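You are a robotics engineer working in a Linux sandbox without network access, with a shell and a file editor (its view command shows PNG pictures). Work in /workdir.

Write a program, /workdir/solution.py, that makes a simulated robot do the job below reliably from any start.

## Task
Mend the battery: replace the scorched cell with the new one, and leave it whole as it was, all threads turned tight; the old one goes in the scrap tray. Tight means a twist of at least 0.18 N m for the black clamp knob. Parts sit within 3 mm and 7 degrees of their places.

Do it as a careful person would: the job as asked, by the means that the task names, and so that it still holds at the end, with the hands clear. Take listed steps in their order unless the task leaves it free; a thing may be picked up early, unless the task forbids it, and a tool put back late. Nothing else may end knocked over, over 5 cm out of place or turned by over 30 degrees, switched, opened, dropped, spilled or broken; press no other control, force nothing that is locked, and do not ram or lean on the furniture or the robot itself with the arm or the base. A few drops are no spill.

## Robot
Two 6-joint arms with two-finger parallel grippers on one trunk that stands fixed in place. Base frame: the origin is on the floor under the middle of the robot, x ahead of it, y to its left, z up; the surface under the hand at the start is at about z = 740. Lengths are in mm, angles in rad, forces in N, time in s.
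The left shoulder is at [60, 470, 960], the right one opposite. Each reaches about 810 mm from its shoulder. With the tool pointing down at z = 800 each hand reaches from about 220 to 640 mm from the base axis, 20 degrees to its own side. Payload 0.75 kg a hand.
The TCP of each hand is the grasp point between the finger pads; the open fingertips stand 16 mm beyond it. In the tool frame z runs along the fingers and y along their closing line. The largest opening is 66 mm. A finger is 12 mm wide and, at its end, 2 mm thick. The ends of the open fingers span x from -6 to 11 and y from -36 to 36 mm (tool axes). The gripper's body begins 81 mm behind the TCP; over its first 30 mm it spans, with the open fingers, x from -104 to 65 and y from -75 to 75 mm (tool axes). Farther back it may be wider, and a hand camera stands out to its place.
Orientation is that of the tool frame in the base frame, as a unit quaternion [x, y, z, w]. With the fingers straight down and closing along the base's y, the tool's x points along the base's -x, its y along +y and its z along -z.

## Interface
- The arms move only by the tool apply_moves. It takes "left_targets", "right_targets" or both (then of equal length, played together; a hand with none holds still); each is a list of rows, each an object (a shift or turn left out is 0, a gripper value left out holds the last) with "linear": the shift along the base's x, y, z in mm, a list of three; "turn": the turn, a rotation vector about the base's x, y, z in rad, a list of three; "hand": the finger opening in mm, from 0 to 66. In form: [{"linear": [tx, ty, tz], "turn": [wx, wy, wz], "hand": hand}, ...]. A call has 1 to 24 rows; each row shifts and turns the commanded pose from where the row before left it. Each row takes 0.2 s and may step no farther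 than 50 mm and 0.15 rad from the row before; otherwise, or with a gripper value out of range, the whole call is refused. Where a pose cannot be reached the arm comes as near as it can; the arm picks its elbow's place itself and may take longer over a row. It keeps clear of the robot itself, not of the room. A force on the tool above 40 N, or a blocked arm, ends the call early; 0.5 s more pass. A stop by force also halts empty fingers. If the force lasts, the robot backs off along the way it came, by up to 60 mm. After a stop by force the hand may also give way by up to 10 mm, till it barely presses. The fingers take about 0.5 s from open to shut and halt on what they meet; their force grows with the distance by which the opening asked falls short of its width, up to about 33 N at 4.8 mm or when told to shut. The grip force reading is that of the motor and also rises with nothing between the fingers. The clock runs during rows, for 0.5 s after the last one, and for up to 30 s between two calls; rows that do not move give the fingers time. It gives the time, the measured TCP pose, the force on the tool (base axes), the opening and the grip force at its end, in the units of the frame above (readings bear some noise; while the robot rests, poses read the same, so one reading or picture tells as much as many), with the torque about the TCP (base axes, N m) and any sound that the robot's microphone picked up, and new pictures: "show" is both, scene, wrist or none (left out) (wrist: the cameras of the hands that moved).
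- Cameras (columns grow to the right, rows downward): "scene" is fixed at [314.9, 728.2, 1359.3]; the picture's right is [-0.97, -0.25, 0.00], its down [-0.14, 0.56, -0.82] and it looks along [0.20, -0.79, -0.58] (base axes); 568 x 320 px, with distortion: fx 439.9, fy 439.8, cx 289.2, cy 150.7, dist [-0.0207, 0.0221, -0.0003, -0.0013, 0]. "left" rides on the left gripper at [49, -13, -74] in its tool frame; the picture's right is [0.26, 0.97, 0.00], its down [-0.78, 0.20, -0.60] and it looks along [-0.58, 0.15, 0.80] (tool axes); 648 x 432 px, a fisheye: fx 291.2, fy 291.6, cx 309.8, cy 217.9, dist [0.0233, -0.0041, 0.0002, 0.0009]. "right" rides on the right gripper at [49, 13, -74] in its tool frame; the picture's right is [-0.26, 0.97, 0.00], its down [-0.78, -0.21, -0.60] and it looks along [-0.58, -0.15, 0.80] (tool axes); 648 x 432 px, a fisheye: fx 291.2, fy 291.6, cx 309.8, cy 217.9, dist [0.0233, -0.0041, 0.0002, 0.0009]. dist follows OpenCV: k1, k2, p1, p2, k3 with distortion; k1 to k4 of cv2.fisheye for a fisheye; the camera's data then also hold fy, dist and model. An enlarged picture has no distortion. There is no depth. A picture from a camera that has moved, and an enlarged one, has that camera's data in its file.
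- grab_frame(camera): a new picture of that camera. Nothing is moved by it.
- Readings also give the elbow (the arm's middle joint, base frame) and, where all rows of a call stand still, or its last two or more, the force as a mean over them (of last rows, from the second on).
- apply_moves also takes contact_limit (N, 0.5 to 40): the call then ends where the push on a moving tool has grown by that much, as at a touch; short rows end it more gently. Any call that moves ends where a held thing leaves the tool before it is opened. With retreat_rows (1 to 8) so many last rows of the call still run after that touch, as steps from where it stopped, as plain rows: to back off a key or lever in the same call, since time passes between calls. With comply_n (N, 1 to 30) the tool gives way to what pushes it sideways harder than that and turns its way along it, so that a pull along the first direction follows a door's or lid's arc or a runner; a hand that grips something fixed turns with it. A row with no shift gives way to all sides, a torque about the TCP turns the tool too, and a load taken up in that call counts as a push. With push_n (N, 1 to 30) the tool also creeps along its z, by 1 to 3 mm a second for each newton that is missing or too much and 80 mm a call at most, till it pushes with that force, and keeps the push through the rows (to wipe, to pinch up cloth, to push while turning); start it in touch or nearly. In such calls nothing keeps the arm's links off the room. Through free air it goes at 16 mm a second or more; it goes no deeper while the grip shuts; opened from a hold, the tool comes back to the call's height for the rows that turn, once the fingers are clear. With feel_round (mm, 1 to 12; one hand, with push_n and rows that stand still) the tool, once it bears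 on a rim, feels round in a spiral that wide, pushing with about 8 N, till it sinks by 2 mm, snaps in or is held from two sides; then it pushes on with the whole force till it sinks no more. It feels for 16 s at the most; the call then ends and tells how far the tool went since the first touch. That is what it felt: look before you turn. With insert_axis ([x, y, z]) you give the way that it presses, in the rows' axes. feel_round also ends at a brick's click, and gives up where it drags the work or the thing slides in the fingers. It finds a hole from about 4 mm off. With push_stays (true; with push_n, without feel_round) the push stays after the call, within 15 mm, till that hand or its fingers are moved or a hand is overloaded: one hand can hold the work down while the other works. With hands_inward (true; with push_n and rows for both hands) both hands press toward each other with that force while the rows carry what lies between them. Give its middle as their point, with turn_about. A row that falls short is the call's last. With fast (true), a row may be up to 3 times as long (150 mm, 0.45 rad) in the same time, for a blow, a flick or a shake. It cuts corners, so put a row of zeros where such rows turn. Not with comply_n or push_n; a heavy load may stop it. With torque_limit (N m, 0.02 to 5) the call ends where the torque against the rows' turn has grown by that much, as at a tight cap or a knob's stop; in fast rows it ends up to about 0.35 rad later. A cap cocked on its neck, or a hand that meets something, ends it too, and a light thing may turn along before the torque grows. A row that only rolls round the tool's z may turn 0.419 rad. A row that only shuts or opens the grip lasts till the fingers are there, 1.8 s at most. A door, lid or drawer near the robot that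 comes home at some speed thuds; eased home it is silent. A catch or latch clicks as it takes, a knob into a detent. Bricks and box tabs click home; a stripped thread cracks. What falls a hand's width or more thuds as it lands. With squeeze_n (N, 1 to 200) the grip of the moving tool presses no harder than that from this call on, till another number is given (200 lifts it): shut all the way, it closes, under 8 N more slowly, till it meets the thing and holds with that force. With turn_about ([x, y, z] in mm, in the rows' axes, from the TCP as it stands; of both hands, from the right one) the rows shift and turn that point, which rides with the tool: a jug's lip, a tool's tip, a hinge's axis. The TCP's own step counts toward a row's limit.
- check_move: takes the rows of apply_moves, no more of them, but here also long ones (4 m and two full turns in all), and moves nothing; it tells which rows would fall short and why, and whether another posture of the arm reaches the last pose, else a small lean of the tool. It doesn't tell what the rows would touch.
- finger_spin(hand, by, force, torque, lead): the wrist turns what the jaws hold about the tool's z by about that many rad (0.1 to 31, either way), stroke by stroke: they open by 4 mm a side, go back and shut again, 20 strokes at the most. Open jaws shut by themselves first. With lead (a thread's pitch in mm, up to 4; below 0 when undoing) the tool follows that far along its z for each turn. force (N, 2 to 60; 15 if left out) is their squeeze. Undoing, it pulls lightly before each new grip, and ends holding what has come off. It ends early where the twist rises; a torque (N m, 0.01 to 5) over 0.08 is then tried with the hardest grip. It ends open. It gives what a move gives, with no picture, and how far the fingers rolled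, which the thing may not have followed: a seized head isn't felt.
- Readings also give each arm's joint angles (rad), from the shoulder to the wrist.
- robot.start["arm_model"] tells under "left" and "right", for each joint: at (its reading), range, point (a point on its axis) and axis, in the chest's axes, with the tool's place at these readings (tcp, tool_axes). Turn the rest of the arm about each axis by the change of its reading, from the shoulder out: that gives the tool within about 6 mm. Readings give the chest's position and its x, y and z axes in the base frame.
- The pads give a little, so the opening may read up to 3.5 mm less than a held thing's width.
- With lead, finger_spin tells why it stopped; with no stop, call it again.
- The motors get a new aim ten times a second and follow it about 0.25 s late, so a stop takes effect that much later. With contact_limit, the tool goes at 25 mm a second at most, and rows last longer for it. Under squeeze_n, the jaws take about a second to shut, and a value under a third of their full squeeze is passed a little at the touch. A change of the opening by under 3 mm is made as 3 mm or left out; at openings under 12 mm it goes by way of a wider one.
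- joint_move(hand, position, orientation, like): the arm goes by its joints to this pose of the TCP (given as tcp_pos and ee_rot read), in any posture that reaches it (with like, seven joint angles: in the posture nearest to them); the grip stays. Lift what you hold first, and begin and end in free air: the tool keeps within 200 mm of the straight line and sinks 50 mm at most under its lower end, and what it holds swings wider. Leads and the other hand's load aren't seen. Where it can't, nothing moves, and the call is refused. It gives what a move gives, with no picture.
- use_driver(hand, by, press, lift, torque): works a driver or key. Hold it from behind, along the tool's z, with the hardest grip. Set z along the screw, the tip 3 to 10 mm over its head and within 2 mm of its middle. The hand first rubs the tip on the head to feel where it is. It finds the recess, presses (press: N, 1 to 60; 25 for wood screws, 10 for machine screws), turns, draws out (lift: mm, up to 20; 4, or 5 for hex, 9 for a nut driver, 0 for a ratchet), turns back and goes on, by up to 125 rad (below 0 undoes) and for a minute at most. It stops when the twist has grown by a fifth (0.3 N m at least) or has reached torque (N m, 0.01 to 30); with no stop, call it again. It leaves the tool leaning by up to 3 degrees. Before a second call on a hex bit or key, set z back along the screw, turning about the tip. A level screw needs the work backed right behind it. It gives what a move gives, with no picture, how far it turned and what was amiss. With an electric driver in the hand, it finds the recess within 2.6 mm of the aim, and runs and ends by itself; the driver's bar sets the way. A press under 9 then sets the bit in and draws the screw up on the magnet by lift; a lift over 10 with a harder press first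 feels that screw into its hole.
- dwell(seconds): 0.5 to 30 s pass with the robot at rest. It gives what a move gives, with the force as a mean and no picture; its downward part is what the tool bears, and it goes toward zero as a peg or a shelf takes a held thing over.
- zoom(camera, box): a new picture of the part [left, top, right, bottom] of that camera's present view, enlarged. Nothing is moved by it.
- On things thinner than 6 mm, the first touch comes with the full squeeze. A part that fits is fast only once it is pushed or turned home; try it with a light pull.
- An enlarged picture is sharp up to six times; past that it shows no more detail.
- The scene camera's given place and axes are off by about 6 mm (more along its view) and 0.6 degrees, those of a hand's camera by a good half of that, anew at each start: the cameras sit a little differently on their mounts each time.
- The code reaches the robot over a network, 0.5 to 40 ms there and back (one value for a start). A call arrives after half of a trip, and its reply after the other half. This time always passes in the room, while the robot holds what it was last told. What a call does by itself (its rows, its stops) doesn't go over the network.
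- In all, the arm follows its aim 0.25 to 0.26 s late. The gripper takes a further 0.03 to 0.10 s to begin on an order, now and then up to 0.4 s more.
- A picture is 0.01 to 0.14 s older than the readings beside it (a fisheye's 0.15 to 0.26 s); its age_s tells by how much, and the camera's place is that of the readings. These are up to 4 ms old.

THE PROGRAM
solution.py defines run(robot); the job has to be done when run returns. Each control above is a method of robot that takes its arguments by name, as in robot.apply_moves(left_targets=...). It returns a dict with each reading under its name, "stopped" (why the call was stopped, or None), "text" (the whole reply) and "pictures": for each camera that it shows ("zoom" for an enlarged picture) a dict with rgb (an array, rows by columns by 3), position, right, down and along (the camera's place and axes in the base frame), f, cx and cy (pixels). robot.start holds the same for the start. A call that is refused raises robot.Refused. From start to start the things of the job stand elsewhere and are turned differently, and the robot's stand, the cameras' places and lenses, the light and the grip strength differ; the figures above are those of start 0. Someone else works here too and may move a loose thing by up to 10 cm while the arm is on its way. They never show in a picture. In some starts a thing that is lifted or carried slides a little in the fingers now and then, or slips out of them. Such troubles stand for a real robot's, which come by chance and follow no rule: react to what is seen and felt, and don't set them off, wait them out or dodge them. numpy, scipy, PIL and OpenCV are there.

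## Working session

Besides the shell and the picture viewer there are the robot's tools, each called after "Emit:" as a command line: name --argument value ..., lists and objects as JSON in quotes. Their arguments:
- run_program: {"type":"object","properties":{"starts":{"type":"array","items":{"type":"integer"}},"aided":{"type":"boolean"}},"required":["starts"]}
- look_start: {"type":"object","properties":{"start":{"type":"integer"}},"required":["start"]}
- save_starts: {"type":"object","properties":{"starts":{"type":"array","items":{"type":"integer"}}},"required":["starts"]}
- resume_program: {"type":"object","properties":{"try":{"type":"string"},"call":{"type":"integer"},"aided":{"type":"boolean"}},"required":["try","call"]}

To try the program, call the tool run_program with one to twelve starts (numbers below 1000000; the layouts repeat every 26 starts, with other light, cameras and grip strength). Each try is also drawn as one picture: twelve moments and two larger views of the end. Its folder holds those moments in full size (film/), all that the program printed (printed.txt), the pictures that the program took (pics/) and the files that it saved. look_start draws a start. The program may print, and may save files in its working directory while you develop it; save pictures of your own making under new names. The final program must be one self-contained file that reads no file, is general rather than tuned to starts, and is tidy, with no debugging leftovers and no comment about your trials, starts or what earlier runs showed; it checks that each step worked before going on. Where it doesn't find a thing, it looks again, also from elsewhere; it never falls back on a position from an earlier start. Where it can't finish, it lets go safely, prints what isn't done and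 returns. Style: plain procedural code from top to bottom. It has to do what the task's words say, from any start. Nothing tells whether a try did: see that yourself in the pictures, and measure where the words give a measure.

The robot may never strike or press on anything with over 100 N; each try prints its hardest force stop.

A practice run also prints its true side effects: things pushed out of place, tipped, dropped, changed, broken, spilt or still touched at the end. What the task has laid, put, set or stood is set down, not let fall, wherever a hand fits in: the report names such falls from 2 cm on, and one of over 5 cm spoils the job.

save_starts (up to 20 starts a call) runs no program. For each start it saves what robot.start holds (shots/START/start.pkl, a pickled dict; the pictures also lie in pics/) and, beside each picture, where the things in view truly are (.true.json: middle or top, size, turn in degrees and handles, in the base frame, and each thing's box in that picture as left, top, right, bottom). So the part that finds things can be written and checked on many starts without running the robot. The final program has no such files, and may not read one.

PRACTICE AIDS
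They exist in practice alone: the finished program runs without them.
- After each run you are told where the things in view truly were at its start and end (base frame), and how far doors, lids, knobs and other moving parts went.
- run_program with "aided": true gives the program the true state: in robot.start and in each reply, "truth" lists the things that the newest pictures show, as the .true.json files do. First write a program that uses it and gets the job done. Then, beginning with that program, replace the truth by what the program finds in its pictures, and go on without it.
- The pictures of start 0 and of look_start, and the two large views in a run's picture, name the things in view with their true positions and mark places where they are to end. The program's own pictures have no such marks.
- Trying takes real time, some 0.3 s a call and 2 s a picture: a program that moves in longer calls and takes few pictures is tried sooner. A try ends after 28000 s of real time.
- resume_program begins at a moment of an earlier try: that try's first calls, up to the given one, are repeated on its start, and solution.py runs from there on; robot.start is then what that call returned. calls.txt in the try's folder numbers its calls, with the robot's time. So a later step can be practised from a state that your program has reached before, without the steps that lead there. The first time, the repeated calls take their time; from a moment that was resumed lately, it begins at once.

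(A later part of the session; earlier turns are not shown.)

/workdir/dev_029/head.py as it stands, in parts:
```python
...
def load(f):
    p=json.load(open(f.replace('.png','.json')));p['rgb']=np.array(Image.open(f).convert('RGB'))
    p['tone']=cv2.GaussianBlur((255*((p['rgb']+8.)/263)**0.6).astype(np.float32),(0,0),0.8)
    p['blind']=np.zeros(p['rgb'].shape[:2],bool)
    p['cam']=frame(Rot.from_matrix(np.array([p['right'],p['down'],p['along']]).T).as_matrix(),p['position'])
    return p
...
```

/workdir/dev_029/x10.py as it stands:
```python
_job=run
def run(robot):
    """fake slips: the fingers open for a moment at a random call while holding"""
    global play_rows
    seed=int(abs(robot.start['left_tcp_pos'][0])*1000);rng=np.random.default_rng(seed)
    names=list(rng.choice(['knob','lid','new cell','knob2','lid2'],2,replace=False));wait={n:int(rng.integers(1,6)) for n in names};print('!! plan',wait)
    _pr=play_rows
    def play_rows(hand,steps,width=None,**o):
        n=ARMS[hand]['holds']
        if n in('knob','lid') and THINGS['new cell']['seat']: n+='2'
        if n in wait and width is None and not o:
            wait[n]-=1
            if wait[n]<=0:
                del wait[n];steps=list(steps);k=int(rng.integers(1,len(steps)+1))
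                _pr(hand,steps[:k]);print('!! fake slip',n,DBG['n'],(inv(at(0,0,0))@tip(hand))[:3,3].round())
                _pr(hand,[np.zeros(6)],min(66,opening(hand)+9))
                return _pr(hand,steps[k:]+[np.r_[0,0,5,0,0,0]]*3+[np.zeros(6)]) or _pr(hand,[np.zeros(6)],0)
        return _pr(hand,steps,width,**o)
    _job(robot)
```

```bash
cd /workdir && cat dev/mk.py dev/dbg.py dev/x10.py dev/sm dev/sm2 dev/lg dev/show.py dev/ds.py; dev/sm 031
```

```text
"""mk.py x5 [run:start call] : builds solution.py"""
import sys,glob,pickle,base64,zlib
src=''.join(open(f).read() for f in sorted(glob.glob('/workdir/dev/p[0-9]_*.py')))
a=sys.argv[1:]
if a[:1]!=['final']:
    if a and ':' not in a[0]: src+='\n\n'+open(f'/workdir/dev/{a.pop(0)}.py').read()
    if a:
        D=pickle.load(open(f'/workdir/runs/{a[0].replace(":","_start")}/dbg.pkl','rb'))
        if int(a[1]) not in D['marks']: sys.exit(str(list(D['marks'])))
        src+='''
import base64,zlib,pickle
def restore(robot):
    s,a,t,tr=pickle.loads(zlib.decompress(base64.b64decode(%r)))
    STATE.update(s,robot=robot,now=robot.start);ARMS.update(a);THINGS.update(t);DBG['truth'].update(tr)
'''%base64.b64encode(zlib.compress(D['marks'][int(a[1])]))
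    src+=open('/workdir/dev/dbg.py').read()
open('/workdir/solution.py','w').write(src.rstrip('\n')+'\n');compile(src,'s','exec');print(src.count('\n'),'lines')

# ---- dev
import pickle,time,functools
T0=time.time()
from PIL import Image
np.set_printoptions(precision=2,suppress=True,linewidth=200)
DBG={'n':0,'fits':[],'truth':{},'snaps':{},'steers':[],'marks':{}}
def _truth(r):
    tr=r.get('truth') or []
    for t in tr:
        if 'centre' in t:
            o=DBG['truth'].get(t['name'])
            DBG['truth'][t['name']]=t
_act=act
def act(control,**a):
    DBG['n']+=1;r=_act(control,**a);_truth(r)
    if control=='zoom': r['pictures']['zoom']['n']=DBG['n']
    ex=[l for l in r['text'].split('\n') if not l.startswith(('left_','right_','chest','t:','left joints','right joints','stops so far','stopped'))]
    if control not in('zoom',) and (ex or r['stopped']): print('   #',DBG['n'],control,r['stopped'],ex)
    return r
_snap=snap
def snap(hand,box=CLOSE):
    p=_snap(hand,box)
    DBG['snaps'][p['n']]=dict(png=cv2.imencode('.png',p['rgb'])[1],box=box,f=p['f'],cx=p['cx'],cy=p['cy'],pose=p['pose'],hand=hand,now={k:v for k,v in STATE['now'].items() if k not in('pictures','text','truth','arm_model')},arm=pickle.loads(pickle.dumps(ARMS[hand])),things=pickle.loads(pickle.dumps(THINGS)),battery=STATE.get('battery'),truth=dict(DBG['truth']))
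    return p
_fit=fit
def fit(pic,shape,guess,reach,doubt):
    T,s=_fit(pic,shape,guess,reach,doubt)
    off=inv(guess)@T;k=len(DBG['fits'])
    nm={str(CELL[:1]):'cell0',str(KNOB[:1]):'knob0',str(CELL):'cell',str(LID):'lid',str(KNOB):'knob',str(TRAY):'tray'}.get(str(shape),'fingers' if shape[0][0]=='line' else 'battery')
    print('     fit',pic['n'],k,nm,round(s,2),off[:3,3],np.degrees(rotvec(off)))
    DBG['fits'].append(dict(n=pic['n'],name=nm,blind=np.packbits(pic['blind']),shape=shape,guess=guess,reach=reach,doubt=doubt,T=T,s=s,pose=pic['pose']))
    return T,s
def state(h):
    T=tip(h);n=STATE['now'];U=inv(STATE.get('battery',np.eye(4)))@T
    return f"{U[:3,3].round(1)} ax {np.degrees(U[:2,2]).round(1)} yaw {heading(U[:3,1])-90:.1f} F {n[h+'_wrist_force']} Mz {n[h+'_moment'][2]} w {n[h+'_width']} lead {np.round(lead(h)*1000).astype(int)}"
def _log(name,level,enter=False):
    f=globals().get(name)
    if f is None: return
    def g(*a,**k):
        h=a[0] if a and isinstance(a[0],str) and a[0] in HANDS else None;n0=DBG['n']
        arg=[round(x,2) if isinstance(x,float) else x for x in a if isinstance(x,(str,int,float))]
        if enter: print(' '*level+'>>',name,arg,'call',DBG['n'],'t',STATE['now']['t'],'real',round(time.time()-T0))
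        if enter: DBG['marks'][DBG['n']]=pickle.dumps(({k:v for k,v in STATE.items() if k not in('robot','now','views')},ARMS,THINGS,DBG['truth']))
        if name=='pick_up': T=a[2]@a[3];print('   lean',round(lean(a[2])),'at',a[2][:3,3].round(),'tool yaw',round(wrap(heading(T[:3,1])-90-outward(h,T))),'tilt',round(180-lean(T)))
        r=f(*a,**k)
        if not enter: print(' '*level+name,arg[1:] if h else arg,f"{n0}+{DBG['n']-n0}",'->',round(r,2) if isinstance(r,float) else r if isinstance(r,(bool,str,np.bool_,tuple)) else '',state(h) if h else '')
        if name=='spot' and r: print('     at',THINGS[a[1]]['pose'][:3,3],round(heading(THINGS[a[1]]['pose'][:3,0])),'lean',round(lean(THINGS[a[1]]['pose'])))
        if name=='take_bearings': print('     battery',STATE['battery'][:3,3],round(heading(STATE['battery'][:3,0]),1),'offsets',np.degrees(ARMS[h]['offsets']))
        if name in('sight_battery','take_bearings'): print('     error',ARMS[h]['error'][0],np.degrees(ARMS[h]['error'][1]),'grip',ARMS[h]['grip'][:3,3],np.degrees(ARMS[h]['grip'][:2,2]))
        return r
    globals()[name]=g
for _n in 'find_battery find_scorched put_aside set_down fetch survey remove_knob remove_lid remove_cell scrap_cell fetch_cell fit_cell fit_lid fit_knob tighten_knob pick_up put_down insert find recover lift_knob check_scrap leave wedge_in'.split(): _log(_n,0,True)
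for _n in 'stroke spot is_seated go_exactly lower rise travel roll close_on knob_height sight_battery take_bearings let_go lid_level spot_tray'.split(): _log(_n,2)
_st=steer
def steer(hand,goal,*a,**k):
    P=turn('z',outward(hand,tip(hand)))[:3,:3];w=between(tip(hand),goal);b=lead(hand);band=ARMS[hand]['slack'].copy();c=ARMS[hand]['command'];r0=read_pose(hand)
    _st(hand,goal,*a,**k);e=between(tip(hand),goal);f=lambda v:np.round(v*1000).astype(int)
    DBG['steers'].append(dict(n=DBG['n'],hand=hand,c0=c,c1=ARMS[hand]['command'],r0=r0,r1=read_pose(hand),J=jacobian(hand),q=joints(hand),band=band,want=w,left=e,a=a,k=k,F=STATE['now'][hand+'_wrist_force'],holds=ARMS[hand]['holds']))
    print('       st',DBG['n'],'T' if a and a[0] else '-',(w[0]@P).round(1),(np.degrees(w[1])@P).round(1),'>',(e[0]@P).round(1),'lead',f(lead(hand)),'slack',f(ARMS[hand]['slack'][:3]),'Fz',STATE['now'][hand+'_wrist_force'][2])
_sg=sight
def sight(pic,name,*a):
    r=_sg(pic,name,*a)
    if not r: print('   not sighted',name,pic['n'],round(DBG['fits'][-1]['s'],2))
    return r
_run=run
def run(robot):
    _truth(robot.start)
    try: _run(robot)
    except Exception:
        import traceback;print('!!',traceback.format_exc())
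    DBG['state']={k:v for k,v in STATE.items() if k not in('robot','now')}
    pickle.dump(DBG,open('dbg.pkl','wb'));print('\n'*3000)
_job=run
def run(robot):
    global play_rows
    seed=int(abs(robot.start['left_tcp_pos'][0])*1000);rng=np.random.default_rng(seed)
    names=list(rng.choice(['knob','lid','new cell','knob2','lid2','old cell'],2,replace=False));wait={str(n):int(rng.choice([1,2,2,3,3,4,5,6])) for n in names};print('!! plan',wait)
    _pr=play_rows
    def play_rows(hand,steps,width=None,**o):
        n=ARMS[hand]['holds']
        if n in('knob','lid') and THINGS['new cell']['seat']: n+='2'
        if n in wait and width is None and not o:
            wait[n]-=1
            if wait[n]<=0:
                del wait[n];steps=list(steps);k=int(rng.integers(1,len(steps)+1))
                _pr(hand,steps[:k]);print('!! fake slip',n,DBG['n'],(inv(at(0,0,0))@tip(hand))[:3,3].round())
                _pr(hand,[np.zeros(6)]*2,min(66,opening(hand)+9));ARMS[hand]['sure']=False
                _pr(hand,[np.zeros(6)],0)
                return _pr(hand,steps[k:]+[np.zeros(6)])
        return _pr(hand,steps,width,**o)
    _job(robot)
#!/bin/bash
for f in /workdir/runs/$1_start*/printed.txt; do echo "== ${f#/workdir/runs/}"; grep -E "${2:-^!!|Error|^Mishap|^Not done|mended|^  File|not sighted}" $f | cut -c1-${W:-150}; grep '^  stroke \[-0.4' $f | sed 's/.*-> (\(.\)[a-z]*, \([0-9.]*\)).*/\1\2/' | tr '\n' ' '; echo; done
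#!/bin/bash
for f in /workdir/runs/$1*/printed.txt; do echo "== ${f#/workdir/runs/}"; grep -E '^!!|Error|^Mishap|^Not done|mended|not sighted|^   lean|^     at |out of reach|^>> (find|wedge_in|recover) ' $f | sed 's/  */ /g;s/hand out of reach, approached as far as the arm can//' | cut -c1-${W:-130} | head -${2:-50}; done
#!/bin/bash
# lg run:start 'from pattern' nlines [grep -v pattern]
f=/workdir/runs/${1/:/_start}/printed.txt
grep -v '^$' $f | sed -n "/$2/,\$p" | grep -Ev "${4:-^       st|^     fit|^     error|^  sight_battery}" | head -${3:-60} | sed 's/  */ /g;s/\[ /[/g' | cut -c1-${W:-170}
"""show.py run k1 k2 ... : overlays of fits"""
import sys,pickle,glob
sys.path.insert(0,'/workdir/dev')
exec(''.join(open(f).read() for f in sorted(glob.glob('/workdir/dev/p[0-6]_*.py'))))
from mont import mont
np.set_printoptions(precision=2,suppress=True,linewidth=200)
def loadrun(r): return pickle.load(open(glob.glob(f'/workdir/runs/{r.replace(":","_start")}/dbg.pkl')[0],'rb'))
def picture(D,n,blind=None):
    p=dict(D['snaps'][n]);p['rgb']=cv2.imdecode(p['png'],1);p['n']=n
    p['tone']=cv2.GaussianBlur((255*((p['rgb']+8.)/263)**0.6).astype(np.float32),(0,0),0.8)
    sh=p['rgb'].shape[:2]
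    p['blind']=np.zeros(sh,bool) if blind is None else np.unpackbits(blind)[:sh[0]*sh[1]].reshape(sh)>0
    return p
def overlay(pic,shape,guess,T,text=''):
    im=(255*(pic['rgb']/255.)**0.6).astype(np.uint8);im[pic['blind'],0]=np.minimum(im[pic['blind'],0],220)+25
    for TT,col in((guess,(255,0,255)),(T,(255,255,0))):
        if TT is None: continue
        for u in edge_points(pic,shape,TT,max(1.5,7*TT[2,3]/pic['f'])*(2 if TT is guess else 1))[1]: cv2.circle(im,tuple(np.round(u*16).astype(int)),10,col,-1,cv2.LINE_AA,4)
    cv2.putText(im,text,(30,20),0,.6,(255,0,0),2);return im
if __name__=='__main__':
    ims=[];size=560
    for a in sys.argv[1:]:
        if ':' in a: D=loadrun(a);continue
        if a[0]=='s': size=int(a[1:]);continue
        if a[0]=='n': ims.append(overlay(picture(D,int(a[1:])),None,None,None,a));continue
        f=D['fits'][int(a)];ims.append(overlay(picture(D,f['n'],f['blind']),f['shape'],f['guess'],f['T'],f"{a} call {f['n']} {f['name']} {f['s']:.2f}"))
    mont(ims,min(len(ims),1700//size),size)
import re,glob,sys
sys.path.insert(0,'/workdir/dev')
from show import *
exec(''.join(open(f).read() for f in sorted(glob.glob('/workdir/dev/p[0-9]_*.py'))))
TRUE={'knob':'black clamp knob','lid':'blue contact lid','old cell':'scorched cell','new cell':'new cell'}
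def cases(run='022'):
    for st in sorted(int(f.split('start')[1]) for f in glob.glob(f'/workdir/runs/{run}_start*')):
        D=loadrun(f'{run}:{st}')
        for m in re.finditer(r'!! view (\w+) (\d+)',open(f'/workdir/runs/{run}_start{st}/printed.txt').read()):
            yield st,D,m[1].replace('_',' '),int(m[2])
def replay(D,n,keep=False):
    s=D['snaps'][n];h=s['hand'];p=picture(D,n)
    if not keep:
        ARMS[h]=pickle.loads(pickle.dumps(s['arm']));THINGS.clear();THINGS.update(pickle.loads(pickle.dumps(s['things'])))
        STATE.update(D['state']);STATE.update(now=s['now'],battery=s['battery'])
        ARMS[h].setdefault('base',np.eye(4));ARMS[h].setdefault('lens',(291.2,[309.8,217.9],np.array([648,432])))
        for k,t in THINGS.items(): t['shape']=PARTS[k][0]
    class R:
        def zoom(self,**k): return dict(pictures=dict(zoom=p))
    STATE['robot']=R();time.sleep=lambda t:0
    return h,s
if __name__=='__main__':
    ims={}
    for st,D,name,n in cases():
        ims.setdefault((name,st),[]).append(overlay(picture(D,n),None,None,None,f'{st}:{n}'))
    L=[v[min(1,len(v)-1)] for k,v in sorted(ims.items())];print(len(L),L[0].shape)
    mont(L,7,260)
== 031_start72/printed.txt
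!! plan {'new cell': 6, 'lid2': 1}
!! fake slip new cell 192 [-15. -14.  33.]
Mishap: the new cell has slipped out of the fingers.
!! fake slip lid2 214 [-170. -125.   -0.]
The battery is mended.
F0.36 F0.43 F0.42 F0.37 
== 031_start73/printed.txt
!! plan {'lid': 3, 'lid2': 5}
!! fake slip lid 133 [-136.  -30.  102.]
Mishap: the lid has slipped out of the fingers.
!! fake slip lid2 256 [-1.  1. 95.]
Mishap: the lid has slipped out of the fingers.
The battery is mended.
F0.43 F0.35 T0.0 T0.06 
== 031_start74/printed.txt
!! plan {'old cell': 4, 'knob': 2}
!! fake slip knob 121 [  1.  -2. 115.]
Mishap: the knob has slipped out of the fingers.
Mishap: the fingers don't hold the knob.
Mishap: the left arm was stopped: stopped in row 11 (left hand): the held thing left the tool; the commanded pose is now the measured one.
Mishap: the left arm can't get there.
Mishap: the left arm can't get there.
Not done: taking the knob off; taking the lid off; putting the scorched cell in the scrap tray; putting the new cell in; putting the lid on; screwing 

== 031_start75/printed.txt
!! plan {'knob2': 2, 'new cell': 3}
!! fake slip new cell 184 [-13. -12.  41.]
Mishap: the new cell has slipped out of the fingers.
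   not sighted lid 197 0.18
!! fake slip knob2 248 [-100.   54.   99.]
Mishap: the knob has slipped out of the fingers.
The battery is mended.
F0.34 F0.35 F0.34 F0.38 
== 031_start76/printed.txt
!! plan {'old cell': 2, 'lid2': 2}
!! fake slip old cell 166 [-13. -17.  38.]
Mishap: the old cell has slipped out of the fingers.
!! fake slip lid2 256 [-42. -22. 118.]
Mishap: the lid has slipped out of the fingers.
The battery is mended.
F0.4 F0.38 F0.33 T0.01 
== 031_start77/printed.txt
!! plan {'lid': 3, 'knob2': 4}
!! fake slip lid 136 [-34. 222.  88.]
Mishap: the lid has slipped out of the fingers.
Mishap: the old cell has slipped out of the fingers.
Mishap: the lid has slipped out of the fingers.
!! fake slip knob2 342 [  1.  -1. 102.]
Mishap: the knob has slipped out of the fingers.
The battery is mended.
F0.48 F0.44 F0.36 F0.37 
== 031_start78/printed.txt
!! plan {'lid2': 3, 'knob': 4}
!! fake slip knob 121 [-130.   72.   77.]
Mishap: the knob has slipped out of the fingers.
!! fake slip lid2 355 [ -3.  -2. 120.]
Mishap: the lid has slipped out of the fingers.
   not sighted lid 362 0.39
The battery is mended.
F0.38 F0.46 F0.38 F0.37 
== 031_start79/printed.txt
!! plan {'knob': 2, 'lid': 3}
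!! fake slip knob 125 [ -2.  -1. 111.]
Mishap: the knob has slipped out of the fingers.
Mishap: the left arm was stopped: stopped in row 6 (left hand): the held thing left the tool; the commanded pose is now the measured one.
!! fake slip lid 255 [ 1. -4. 94.]
Mishap: the lid has slipped out of the fingers.
   not sighted new cell 344 0.49
   not sighted new cell 350 0.47
   not sighted new cell 356 0.54
   not sighted new cell 362 0.45
   not sighted new cell 368 0.43
   not sighted new cell 374 0.45
   not sighted new cell 380 0.43
   not sighted new cell 386 0.44
Mishap: the new cell can't be got hold of.
   not sighted new cell 395 0.45
   not sighted new cell 401 0.54
   not sighted new cell 407 0.45
   not sighted new cell 413 0.58
   not sighted new cell 419 0.45
   not sighted new cell 425 0.44
   not sighted new cell 431 0.4
   not sighted new cell 437 0.57
Mishap: the new cell can't be got hold of.
   not sighted new cell 446 0.45
   not sighted new cell 452 0.56
   not sighted new cell 458 0.5
   not sighted new cell 464 0.57
   not sighted new cell 470 0.57
   not sighted new cell 476 0.42
   not sighted new cell 482 0.56
   not sighted new cell 488 0.45
Mishap: the new cell can't be got hold of.
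   not sighted new cell 497 0.43
   not sighted new cell 503 0.45
   not sighted new cell 509 0.42
   not sighted new cell 515 0.43
   not sighted new cell 521 0.57
   not sighted new cell 527 0.46
   not sighted new cell 533 0.42
   not sighted new cell 539 0.44
Mishap: the new cell can't be got hold of.
   not sighted new cell 548 0.44
   not sighted new cell 554 0.45
   not sighted new cell 560 0.57
   not sighted new cell 566 0.55
   not sighted new cell 572 0.57
   not sighted new cell 578 0.55
   not sighted new cell 584 0.46
   not sighted new cell 590 0.46
Mishap: the new cell can't be got hold of.
Not done: putting the new cell in; putting the lid on; screwing the knob tight; making sure that the scorched cell is still in the tray.

== 031_start80/printed.txt
!! plan {'knob2': 6, 'lid2': 5}
!! fake slip lid2 221 [  1.  -0. 108.]
Mishap: the lid has slipped out of the fingers.
!! fake slip knob2 246 [ 0.  1. 96.]
The battery is mended.
F0.4 F0.5 T0.07 F0.39 
== 031_start81/printed.txt
!! plan {'new cell': 3, 'knob': 3}
!! fake slip knob 129 [-111.   72.  105.]
Mishap: the knob has slipped out of the fingers.
Mishap: the new cell is out of reach.
Mishap: the new cell is out of reach.
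!! fake slip new cell 304 [-28. -28.  63.]
Mishap: the new cell has slipped out of the fingers.
   not sighted new cell 311 0.53
   not sighted new cell 394 0.76
The battery is mended.
F0.39 F0.46 F0.33 F0.42 
== 031_start82/printed.txt
!! plan {'lid2': 1, 'lid': 2}
Mishap: the left arm was stopped: stopped in row 6 (left hand): the held thing left the tool; the commanded pose is now the measured one.
Mishap: the left arm can't get there.
!! fake slip lid 234 [ -1.  -2. 105.]
Mishap: the lid has slipped out of the fingers.
!! fake slip lid2 363 [-77. 193.   7.]
The battery is mended.
F0.35 F0.42 F0.26 F0.26 F0.31 F0.42 F0.31 F0.36 
== 031_start83/printed.txt
!! plan {'lid': 3, 'new cell': 2}
!! fake slip lid 139 [-49.  23. 114.]
Mishap: the lid has slipped out of the fingers.
Mishap: the lid is out of reach.
Mishap: there is no bare place for the lid.
Mishap: there is no bare place for the lid.
Mishap: there is no bare place for the lid.
Mishap: there is no bare place for the lid.
Mishap: there is no bare place for the lid.
Mishap: there is no bare place for the lid.
Mishap: there is no bare place for the lid.
Mishap: there is no bare place for the lid.
Not done: taking the lid off; putting the scorched cell in the scrap tray; putting the new cell in; putting the lid on; screwing the knob tight; makin
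```

```bash
cd /workdir && dev/lg 031:79 '>> fit_cell' 50 '^       st|^     error'
```

```text
>> fit_cell ['left'] call 342 t 494.1 real 616
>> fetch ['new cell', 'left'] call 342 t 494.1 real 616
>> pick_up ['left', 'new cell'] call 342 t 494.1 real 616
 lean 0 at [433. 213. 740.] tool yaw -7 tilt 0
 travel [30] 342+1 -> [-43.7 165.4 108.6] ax [-0.3 0.5] yaw -40.2 F [6.4, -4.2, -2.4] Mz 0.1 w 30.0 lead [3 -34 1 -2 -2 11]
 fit 344 139 cell 0.49 [3.13 0.6 -7.82] [-0.17 0.15 0. ]
 not sighted new cell 344 0.49
 rise [30] 344+1 -> [-42. 163.7 138.9] ax [-0.3 0.2] yaw -40.8 F [0.4, 0.3, -2.9] Mz 0.01 w 30.0 lead [2 -34 -12 -3 -3 0]
>> find ['left', 'new cell'] call 345 t 500.8 real 622
 travel [66] 345+1 -> [-100. 205.6 161.1] ax [11.9 -7.9] yaw -33.4 F [4.8, -3.4, -1.2] Mz -0.03 w 66.0 lead [-6 -31 -1 5 -4 -8]
 fit 348 140 cell0 0.88 [0.47 -3.16 2.89] [-6.58 -2.32 -0.01]
 fit 348 141 cell 0.89 [-0.96 0.66 -0.05] [0.6 0.88 0. ]
 spot ['new cell'] 346+2 -> True [-100. 205.6 161.1] ax [11.9 -7.9] yaw -33.4 F [4.8, -3.4, -1.2] Mz -0.03 w 66.0 lead [-6 -31 -1 5 -4 -8]
 at [435.05 205.22 739.62] 9 lean 0
>> pick_up ['left', 'new cell'] call 348 t 502.8 real 628
 lean 0 at [435. 205. 740.] tool yaw -6 tilt 0
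 travel [30] 348+1 -> [-42.8 159.5 115.9] ax [0.1 0. ] yaw -39.7 F [-6.6, 4.0, 0.0] Mz 0.02 w 30.0 lead [0 -10 -13 0 -1 0]
 fit 350 142 cell 0.47 [3.91 8.99 -31.4 ] [-0.19 -0.18 -0. ]
 not sighted new cell 350 0.47
 rise [30] 350+1 -> [-40. 158.4 148.8] ax [0.5 -0.1] yaw -39.4 F [1.3, -1.2, -2.7] Mz 0.03 w 30.0 lead [0 -36 -9 -5 -3 8]
>> find ['left', 'new cell'] call 351 t 509.4 real 632
 travel [66] 351+1 -> [-98.5 199.1 165. ] ax [12.1 -8. ] yaw -34.1 F [5.0, -3.3, -1.0] Mz -0.03 w 66.0 lead [-4 -19 -3 0 -8 -5]
 fit 354 143 cell0 0.84 [-0.37 -2.77 0.76] [-5.21 -0.97 -0. ]
 fit 354 144 cell 0.9 [-0.12 0.07 0.38] [-0.07 -0.1 -0. ]
 spot ['new cell'] 352+2 -> True [-98.5 199.1 165. ] ax [12.1 -8. ] yaw -34.1 F [5.0, -3.3, -1.0] Mz -0.03 w 66.0 lead [-4 -19 -3 0 -8 -5]
 at [434.63 205.02 739.61] 6 lean 0
>> pick_up ['left', 'new cell'] call 354 t 511.3 real 639
 lean 0 at [435. 205. 740.] tool yaw 7 tilt 0
 travel [30] 354+1 -> [-43.4 158.2 116.7] ax [0.4 -0.2] yaw -27.1 F [-4.2, 3.4, 0.1] Mz -0.08 w 30.0 lead [2 -7 -15 0 3 -6]
 fit 356 145 cell 0.54 [-6.8 6.35 -5.15] [0. -0.21 -0. ]
 not sighted new cell 356 0.54
 rise [30] 356+1 -> [-42.1 158.1 148.1] ax [0.5 -0.3] yaw -27.3 F [0.7, 0.0, -4.3] Mz 0.09 w 30.0 lead [1 -30 -19 -1 3 5]
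>> find ['left', 'new cell'] call 357 t 517.8 real 644
 travel [66] 357+1 -> [-97.3 198.2 163.5] ax [12.1 -8.1] yaw -33.6 F [3.6, -4.9, -1.1] Mz 0.04 w 66.0 lead [-5 -27 2 2 -5 2]
 fit 360 146 cell0 0.87 [-0.06 -3.1 -0.53] [-4.46 0.39 0. ]
 fit 360 147 cell 0.89 [-0.31 0.24 0.97] [-0.16 -0.21 -0. ]
 spot ['new cell'] 358+2 -> True [-97.3 198.2 163.5] ax [12.1 -8.1] yaw -33.6 F [3.6, -4.9, -1.1] Mz 0.04 w 66.0 lead [-5 -27 2 2 -5 2]
 at [434.42 205.41 739.61] 12 lean 0
>> pick_up ['left', 'new cell'] call 360 t 519.8 real 650
 lean 0 at [434. 205. 740.] tool yaw -7 tilt 0
 travel [30] 360+1 -> [-43.7 158.8 115.5] ax [0.4 -0. ] yaw -41.0 F [-6.3, 2.8, 0.2] Mz 0.04 w 30.0 lead [3 -9 -16 -3 5 5]
 fit 362 148 cell 0.45 [4.36 9.32 -31.65] [-0.17 -0.24 0. ]
 not sighted new cell 362 0.45
 rise [30] 362+1 -> [-41.9 157.3 147.5] ax [0.4 -0.2] yaw -41.1 F [-0.3, -1.3, -3.2] Mz 0.04 w 30.0 lead [3 -38 -10 -1 -1 4]
>> find ['left', 'new cell'] call 363 t 526.4 real 654
 travel [66] 363+1 -> [-98.1 199.6 164.5] ax [11.9 -8. ] yaw -34.2 F [4.5, -3.8, -0.4] Mz -0.03 w 66.0 lead [-7 -24 2 3 -12 -11]
 fit 366 149 cell0 0.91 [0.16 -3.17 -0.84] [-4.42 0.23 0. ]
 fit 366 150 cell 0.88 [-0.3 0.19 1.01] [-0.19 -0.27 -0. ]
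 spot ['new cell'] 364+2 -> True [-98.1 199.6 164.5] ax [11.9 -8. ] yaw -34.2 F [4.5, -3.8, -0.4] Mz -0.03 w 66.0 lead [-7 -24 2 3 -12 -11]
 at [434.39 205.32 739.61] 8 lean 0
```

```bash
cd /workdir && python3 dev/show.py 031:79 139 141 142 s560; ls runs/031_start79; python3 - <<'E'
import pickle
D=pickle.load(open('/workdir/runs/031_start79/dbg.pkl','rb'))
for n in sorted(D['snaps']):
    t=D['snaps'][n]['truth'].get('new cell')
    if n<30 or 330<n<352: print(n,t)
E
```

```text
calls.txt
dbg.pkl
film
film.png
pics
printed.txt
solution.py
1 {'name': 'new cell', 'centre': [426.0, 220.0, 772.0], 'size': [18.0, 18.0, 65.0], 'yaw': -28.0, 'tilt': 0, 'foot_top_z': [740.0, 805.0]}
4 {'name': 'new cell', 'centre': [426.0, 220.0, 772.0], 'size': [18.0, 18.0, 65.0], 'yaw': -28.0, 'tilt': 0, 'foot_top_z': [740.0, 805.0]}
8 {'name': 'new cell', 'centre': [426.0, 220.0, 772.0], 'size': [18.0, 18.0, 65.0], 'yaw': -28.0, 'tilt': 0, 'foot_top_z': [740.0, 805.0]}
9 {'name': 'new cell', 'centre': [426.0, 220.0, 772.0], 'size': [18.0, 18.0, 65.0], 'yaw': -28.0, 'tilt': 0, 'foot_top_z': [740.0, 805.0]}
10 {'name': 'new cell', 'centre': [426.0, 220.0, 772.0], 'size': [18.0, 18.0, 65.0], 'yaw': -28.0, 'tilt': 0, 'foot_top_z': [740.0, 805.0]}
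12 {'name': 'new cell', 'centre': [426.0, 220.0, 772.0], 'size': [18.0, 18.0, 65.0], 'yaw': -28.0, 'tilt': 0, 'foot_top_z': [740.0, 805.0]}
14 {'name': 'new cell', 'centre': [426.0, 220.0, 772.0], 'size': [18.0, 18.0, 65.0], 'yaw': -28.0, 'tilt': 0, 'foot_top_z': [740.0, 805.0]}
16 {'name': 'new cell', 'centre': [426.0, 220.0, 772.0], 'size': [18.0, 18.0, 65.0], 'yaw': -28.0, 'tilt': 0, 'foot_top_z': [740.0, 805.0]}
18 {'name': 'new cell', 'centre': [426.0, 220.0, 772.0], 'size': [18.0, 18.0, 65.0], 'yaw': -28.0, 'tilt': 0, 'foot_top_z': [740.0, 805.0]}
19 {'name': 'new cell', 'centre': [426.0, 220.0, 772.0], 'size': [18.0, 18.0, 65.0], 'yaw': -28.0, 'tilt': 0, 'foot_top_z': [740.0, 805.0]}
20 {'name': 'new cell', 'centre': [426.0, 220.0, 772.0], 'size': [18.0, 18.0, 65.0], 'yaw': -28.0, 'tilt': 0, 'foot_top_z': [740.0, 805.0]}
21 {'name': 'new cell', 'centre': [426.0, 220.0, 772.0], 'size': [18.0, 18.0, 65.0], 'yaw': -28.0, 'tilt': 0, 'foot_top_z': [740.0, 805.0]}
23 {'name': 'new cell', 'centre': [426.0, 220.0, 772.0], 'size': [18.0, 18.0, 65.0], 'yaw': -28.0, 'tilt': 0, 'foot_top_z': [740.0, 805.0]}
25 {'name': 'new cell', 'centre': [426.0, 220.0, 772.0], 'size': [18.0, 18.0, 65.0], 'yaw': -28.0, 'tilt': 0, 'foot_top_z': [740.0, 805.0]}
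28 {'name': 'new cell', 'centre': [426.0, 220.0, 772.0], 'size': [18.0, 18.0, 65.0], 'yaw': -28.0, 'tilt': 0, 'foot_top_z': [740.0, 805.0]}
342 {'name': 'new cell', 'centre': [426.0, 220.0, 772.0], 'size': [18.0, 18.0, 65.0], 'yaw': -28.0, 'tilt': 0, 'foot_top_z': [740.0, 805.0]}
344 {'name': 'new cell', 'centre': [426.0, 220.0, 772.0], 'size': [18.0, 18.0, 65.0], 'yaw': -28.0, 'tilt': 0, 'foot_top_z': [740.0, 805.0]}
347 {'name': 'new cell', 'centre': [426.0, 220.0, 772.0], 'size': [18.0, 18.0, 65.0], 'yaw': -28.0, 'tilt': 0, 'foot_top_z': [740.0, 805.0]}
348 {'name': 'new cell', 'centre': [426.0, 220.0, 772.0], 'size': [18.0, 18.0, 65.0], 'yaw': -28.0, 'tilt': 0, 'foot_top_z': [740.0, 805.0]}
350 {'name': 'new cell', 'centre': [426.0, 220.0, 772.0], 'size': [18.0, 18.0, 65.0], 'yaw': -28.0, 'tilt': 0, 'foot_top_z': [740.0, 805.0]}
```

View /workdir/pics/m.png

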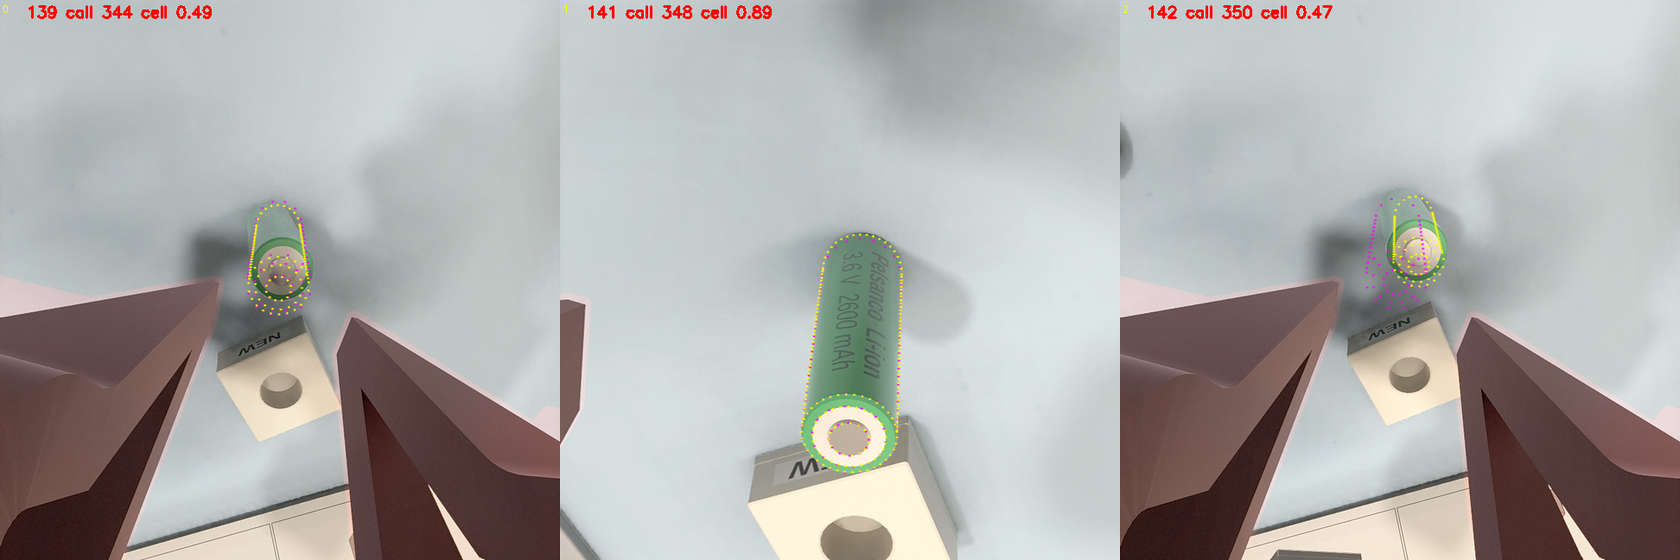

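```bash
cd /workdir && grep -nE '^     battery|^     error|^>> |^Mishap|fake|fingers' runs/031_start79/printed.txt | sed 's/  */ /g;s/\[ /[/g' | cut -c1-150 | awk 'NR<=135' | grep -v fingers | tail -100
```

```text
84: error [0.92 -0.03 0.26] [0. -0.17 0.27] grip [0. 0. 0.] [0. 0.]
100: error [0.67 0.32 -0.87] [0. -0.3 0.16] grip [0. 0. 0.] [0. 0.]
111: error [0.38 0.25 0.53] [-0.19 -0.36 0.02] grip [0. 0. 0.] [0. 0.]
123: error [1.01 -0. 0.39] [-0.21 -0.41 -0.07] grip [0. 0. 0.] [0. 0.]
140: error [0.03 0.7 0.8 ] [-0.14 -0.33 0.29] grip [0. 0. 0.] [0. 0.]
154: error [0.55 0.19 0.77] [-0.23 -0.29 -0.12] grip [0. 0. 0.] [0. 0.]
165: error [1.19 -0.32 0.73] [-0.14 -0.14 -0.09] grip [0. 0. 0.] [0. 0.]
182: error [1.53 -0.31 -0.11] [0.05 -0.12 -0.15] grip [0. 0. 0.] [0. 0.]
194: error [1.18 0.15 0.8 ] [-0.19 -0.14 0.17] grip [0. 0. 0.] [0. 0.]
212: error [1.14 0.43 0.14] [-0.07 -0.02 -0.08] grip [0. 0. 0.] [0. 0.]
221: error [1.07 0.16 0.44] [-0.22 -0.09 0.11] grip [0. 0. 0.] [0. 0.]
224:>> lift_knob ['left'] call 117 t 174.8 real 240
239: error [0.51 -0.18 0.98] [-0.17 -0.21 0.21] grip [1.04 -0.06 22.53] [0.46 0.15]
240:!! fake slip knob 125 [-2. -1. 111.]
242:>> recover ['left', 'knob'] call 127 t 185.5 real 258
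249: error [0.6 0.57 0.6 ] [-0.17 -0.04 0.21] grip [0. 0. 0.] [0. 0.]
252:>> remove_knob ['left'] call 133 t 191.8 real 268
256: error [1.49 0.13 0.16] [-0.13 0.15 0.16] grip [0. 0. 0.] [0. 0.]
262: error [0.99 0.42 0.28] [-0.08 0.05 0.18] grip [0. 0. 0.] [0. 0.]
274: error [1.14 0.08 0.66] [-0.01 -0.2 -0.14] grip [0. 0. 0.] [0. 0.]
290: error [0.86 0.55 0.87] [-0.03 0.03 0.11] grip [0. 0. 0.] [0. 0.]
293:>> lift_knob ['left'] call 156 t 227.8 real 310
298:Mishap: the left arm was stopped: stopped in row 6 (left hand): the held thing left the tool; the commanded pose is now the measured one.
299:>> recover ['left', 'knob'] call 159 t 233.0 real 315
302:>> remove_knob ['left'] call 161 t 236.7 real 318
308: error [-17.05 11.4 4.08] [0.31 -1.1 -0.06] grip [0. 0. 0.] [0. 0.]
316: error [-8.44 10.69 -2.38] [-4.8 -4.55 1.18] grip [0. 0. 0.] [0. 0.]
331: error [-9.88 10.83 -3.87] [-5.21 -5.77 0.93] grip [0. 0. 0.] [0. 0.]
340: error [-9.84 10.33 -4.67] [-5.31 -5.91 0.8 ] grip [0. 0. 0.] [0. 0.]
343:>> lift_knob ['left'] call 183 t 270.8 real 358
347: error [-12.77 12.68 -4.26] [-4.79 -5.77 0.89] grip [0. 0. 0.] [0. 0.]
354: error [-11.78 11.27 -4.06] [-4.41 -5.67 0.85] grip [0. 0. 0.] [0. 0.]
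375: error [-11.48 9.52 0.75] [-4.4 -5.71 0.47] grip [-0.85 -0.92 20.48] [-15.45 5.29]
379:>> fetch ['knob', 'left'] call 200 t 291.9 real 385
380:>> put_aside ['left', 'left', 0] call 200 t 291.9 real 385
385:>> set_down ['left'] call 204 t 297.9 real 396
395:>> pick_up ['left', 'knob'] call 212 t 309.3 real 407
415:>> put_aside ['left', 'left'] call 225 t 328.0 real 428
420:>> set_down ['left'] call 229 t 333.2 real 436
432:>> remove_lid ['left'] call 239 t 347.1 real 449
436: error [-12.2 13.43 -4.96] [-6.4 -5.96 0.76] grip [0. 0. 0.] [0. 0.]
441: error [-10.86 12.28 -4.43] [-6.88 -6.15 1.32] grip [0. 0. 0.] [0. 0.]
459: error [-6.78 9.05 1.29] [-5.77 -4.43 0.26] grip [4.28 0. 18.6 ] [-9.21 -8.5 ]
460:!! fake slip lid 255 [1. -4. 94.]
462:>> recover ['left', 'lid'] call 257 t 372.0 real 478
469: error [-2.69 14.78 -5.87] [-6.85 -1.8 -0.35] grip [0. 0. 0.] [0. 0.]
472:>> remove_lid ['left'] call 263 t 379.0 real 486
476: error [-2.8 14.89 -4.23] [-6.51 -1.51 -0.19] grip [0. 0. 0.] [0. 0.]
481: error [-2.06 11.9 -4. ] [-6.41 -1.52 -0.2 ] grip [0. 0. 0.] [0. 0.]
494: error [-2.45 8.58 -2.26] [-5.64 -1.92 -0.23] grip [2.99 -0.03 14.93] [-6.23 0.86]
497:>> fetch ['lid', 'left'] call 275 t 397.2 real 509
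498:>> put_aside ['left', 'left'] call 275 t 397.2 real 509
503:>> set_down ['left'] call 279 t 403.6 real 520
515:>> scrap_cell ['left'] call 289 t 417.1 real 536
516:>> remove_cell ['left'] call 289 t 417.1 real 536
517:>> find_scorched ['left'] call 289 t 417.1 real 536
521: error [-2.95 11.3 -8.87] [-5.96 -2.66 0.15] grip [0. 0. 0.] [0. 0.]
525: error [-3.82 12.78 -4.31] [-6.15 -2.28 0. ] grip [0. 0. 0.] [0. 0.]
531: error [-2.45 9.47 -3.51] [-6.24 -2.09 -0.17] grip [0. 0. 0.] [0. 0.]
562: error [-2.04 7.44 -3.57] [-5.54 -1.9 -0.55] grip [13.24 0. 52.01] [-14.82 -7.07]
567:>> fetch ['old cell', 'left'] call 321 t 463.6 real 582
577:>> set_down ['left'] call 328 t 475.3 real 600
593:>> fit_cell ['left'] call 342 t 494.1 real 616
594:>> fetch ['new cell', 'left'] call 342 t 494.1 real 616
595:>> pick_up ['left', 'new cell'] call 342 t 494.1 real 616
602:>> find ['left', 'new cell'] call 345 t 500.8 real 622
608:>> pick_up ['left', 'new cell'] call 348 t 502.8 real 628
615:>> find ['left', 'new cell'] call 351 t 509.4 real 632
621:>> pick_up ['left', 'new cell'] call 354 t 511.3 real 639
628:>> find ['left', 'new cell'] call 357 t 517.8 real 644
634:>> pick_up ['left', 'new cell'] call 360 t 519.8 real 650
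641:>> find ['left', 'new cell'] call 363 t 526.4 real 654
647:>> pick_up ['left', 'new cell'] call 366 t 528.3 real 660
654:>> find ['left', 'new cell'] call 369 t 534.9 real 665
660:>> pick_up ['left', 'new cell'] call 372 t 536.8 real 671
667:>> find ['left', 'new cell'] call 375 t 543.4 real 676
673:>> pick_up ['left', 'new cell'] call 378 t 545.3 real 682
680:>> find ['left', 'new cell'] call 381 t 551.9 real 687
686:>> pick_up ['left', 'new cell'] call 384 t 553.9 real 693
693:>> find ['left', 'new cell'] call 387 t 560.4 real 698
699:Mishap: the new cell can't be got hold of.
700:>> recover ['left', 'new cell'] call 390 t 562.4 real 704
701:>> find ['left', 'new cell'] call 390 t 562.4 real 704
707:>> fit_cell ['left'] call 393 t 565.5 real 710
708:>> fetch ['new cell', 'left'] call 393 t 565.5 real 710
709:>> pick_up ['left', 'new cell'] call 393 t 565.5 real 710
716:>> find ['left', 'new cell'] call 396 t 572.0 real 715
722:>> pick_up ['left', 'new cell'] call 399 t 574.0 real 721
729:>> find ['left', 'new cell'] call 402 t 580.5 real 727
735:>> pick_up ['left', 'new cell'] call 405 t 582.4 real 734
742:>> find ['left', 'new cell'] call 408 t 589.0 real 742
748:>> pick_up ['left', 'new cell'] call 411 t 590.9 real 748
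755:>> find ['left', 'new cell'] call 414 t 597.4 real 754
761:>> pick_up ['left', 'new cell'] call 417 t 599.4 real 761
768:>> find ['left', 'new cell'] call 420 t 605.9 real 767
774:>> pick_up ['left', 'new cell'] call 423 t 607.8 real 773
781:>> find ['left', 'new cell'] call 426 t 614.4 real 779
787:>> pick_up ['left', 'new cell'] call 429 t 616.3 real 785
794:>> find ['left', 'new cell'] call 432 t 622.9 real 791
800:>> pick_up ['left', 'new cell'] call 435 t 624.9 real 798
```

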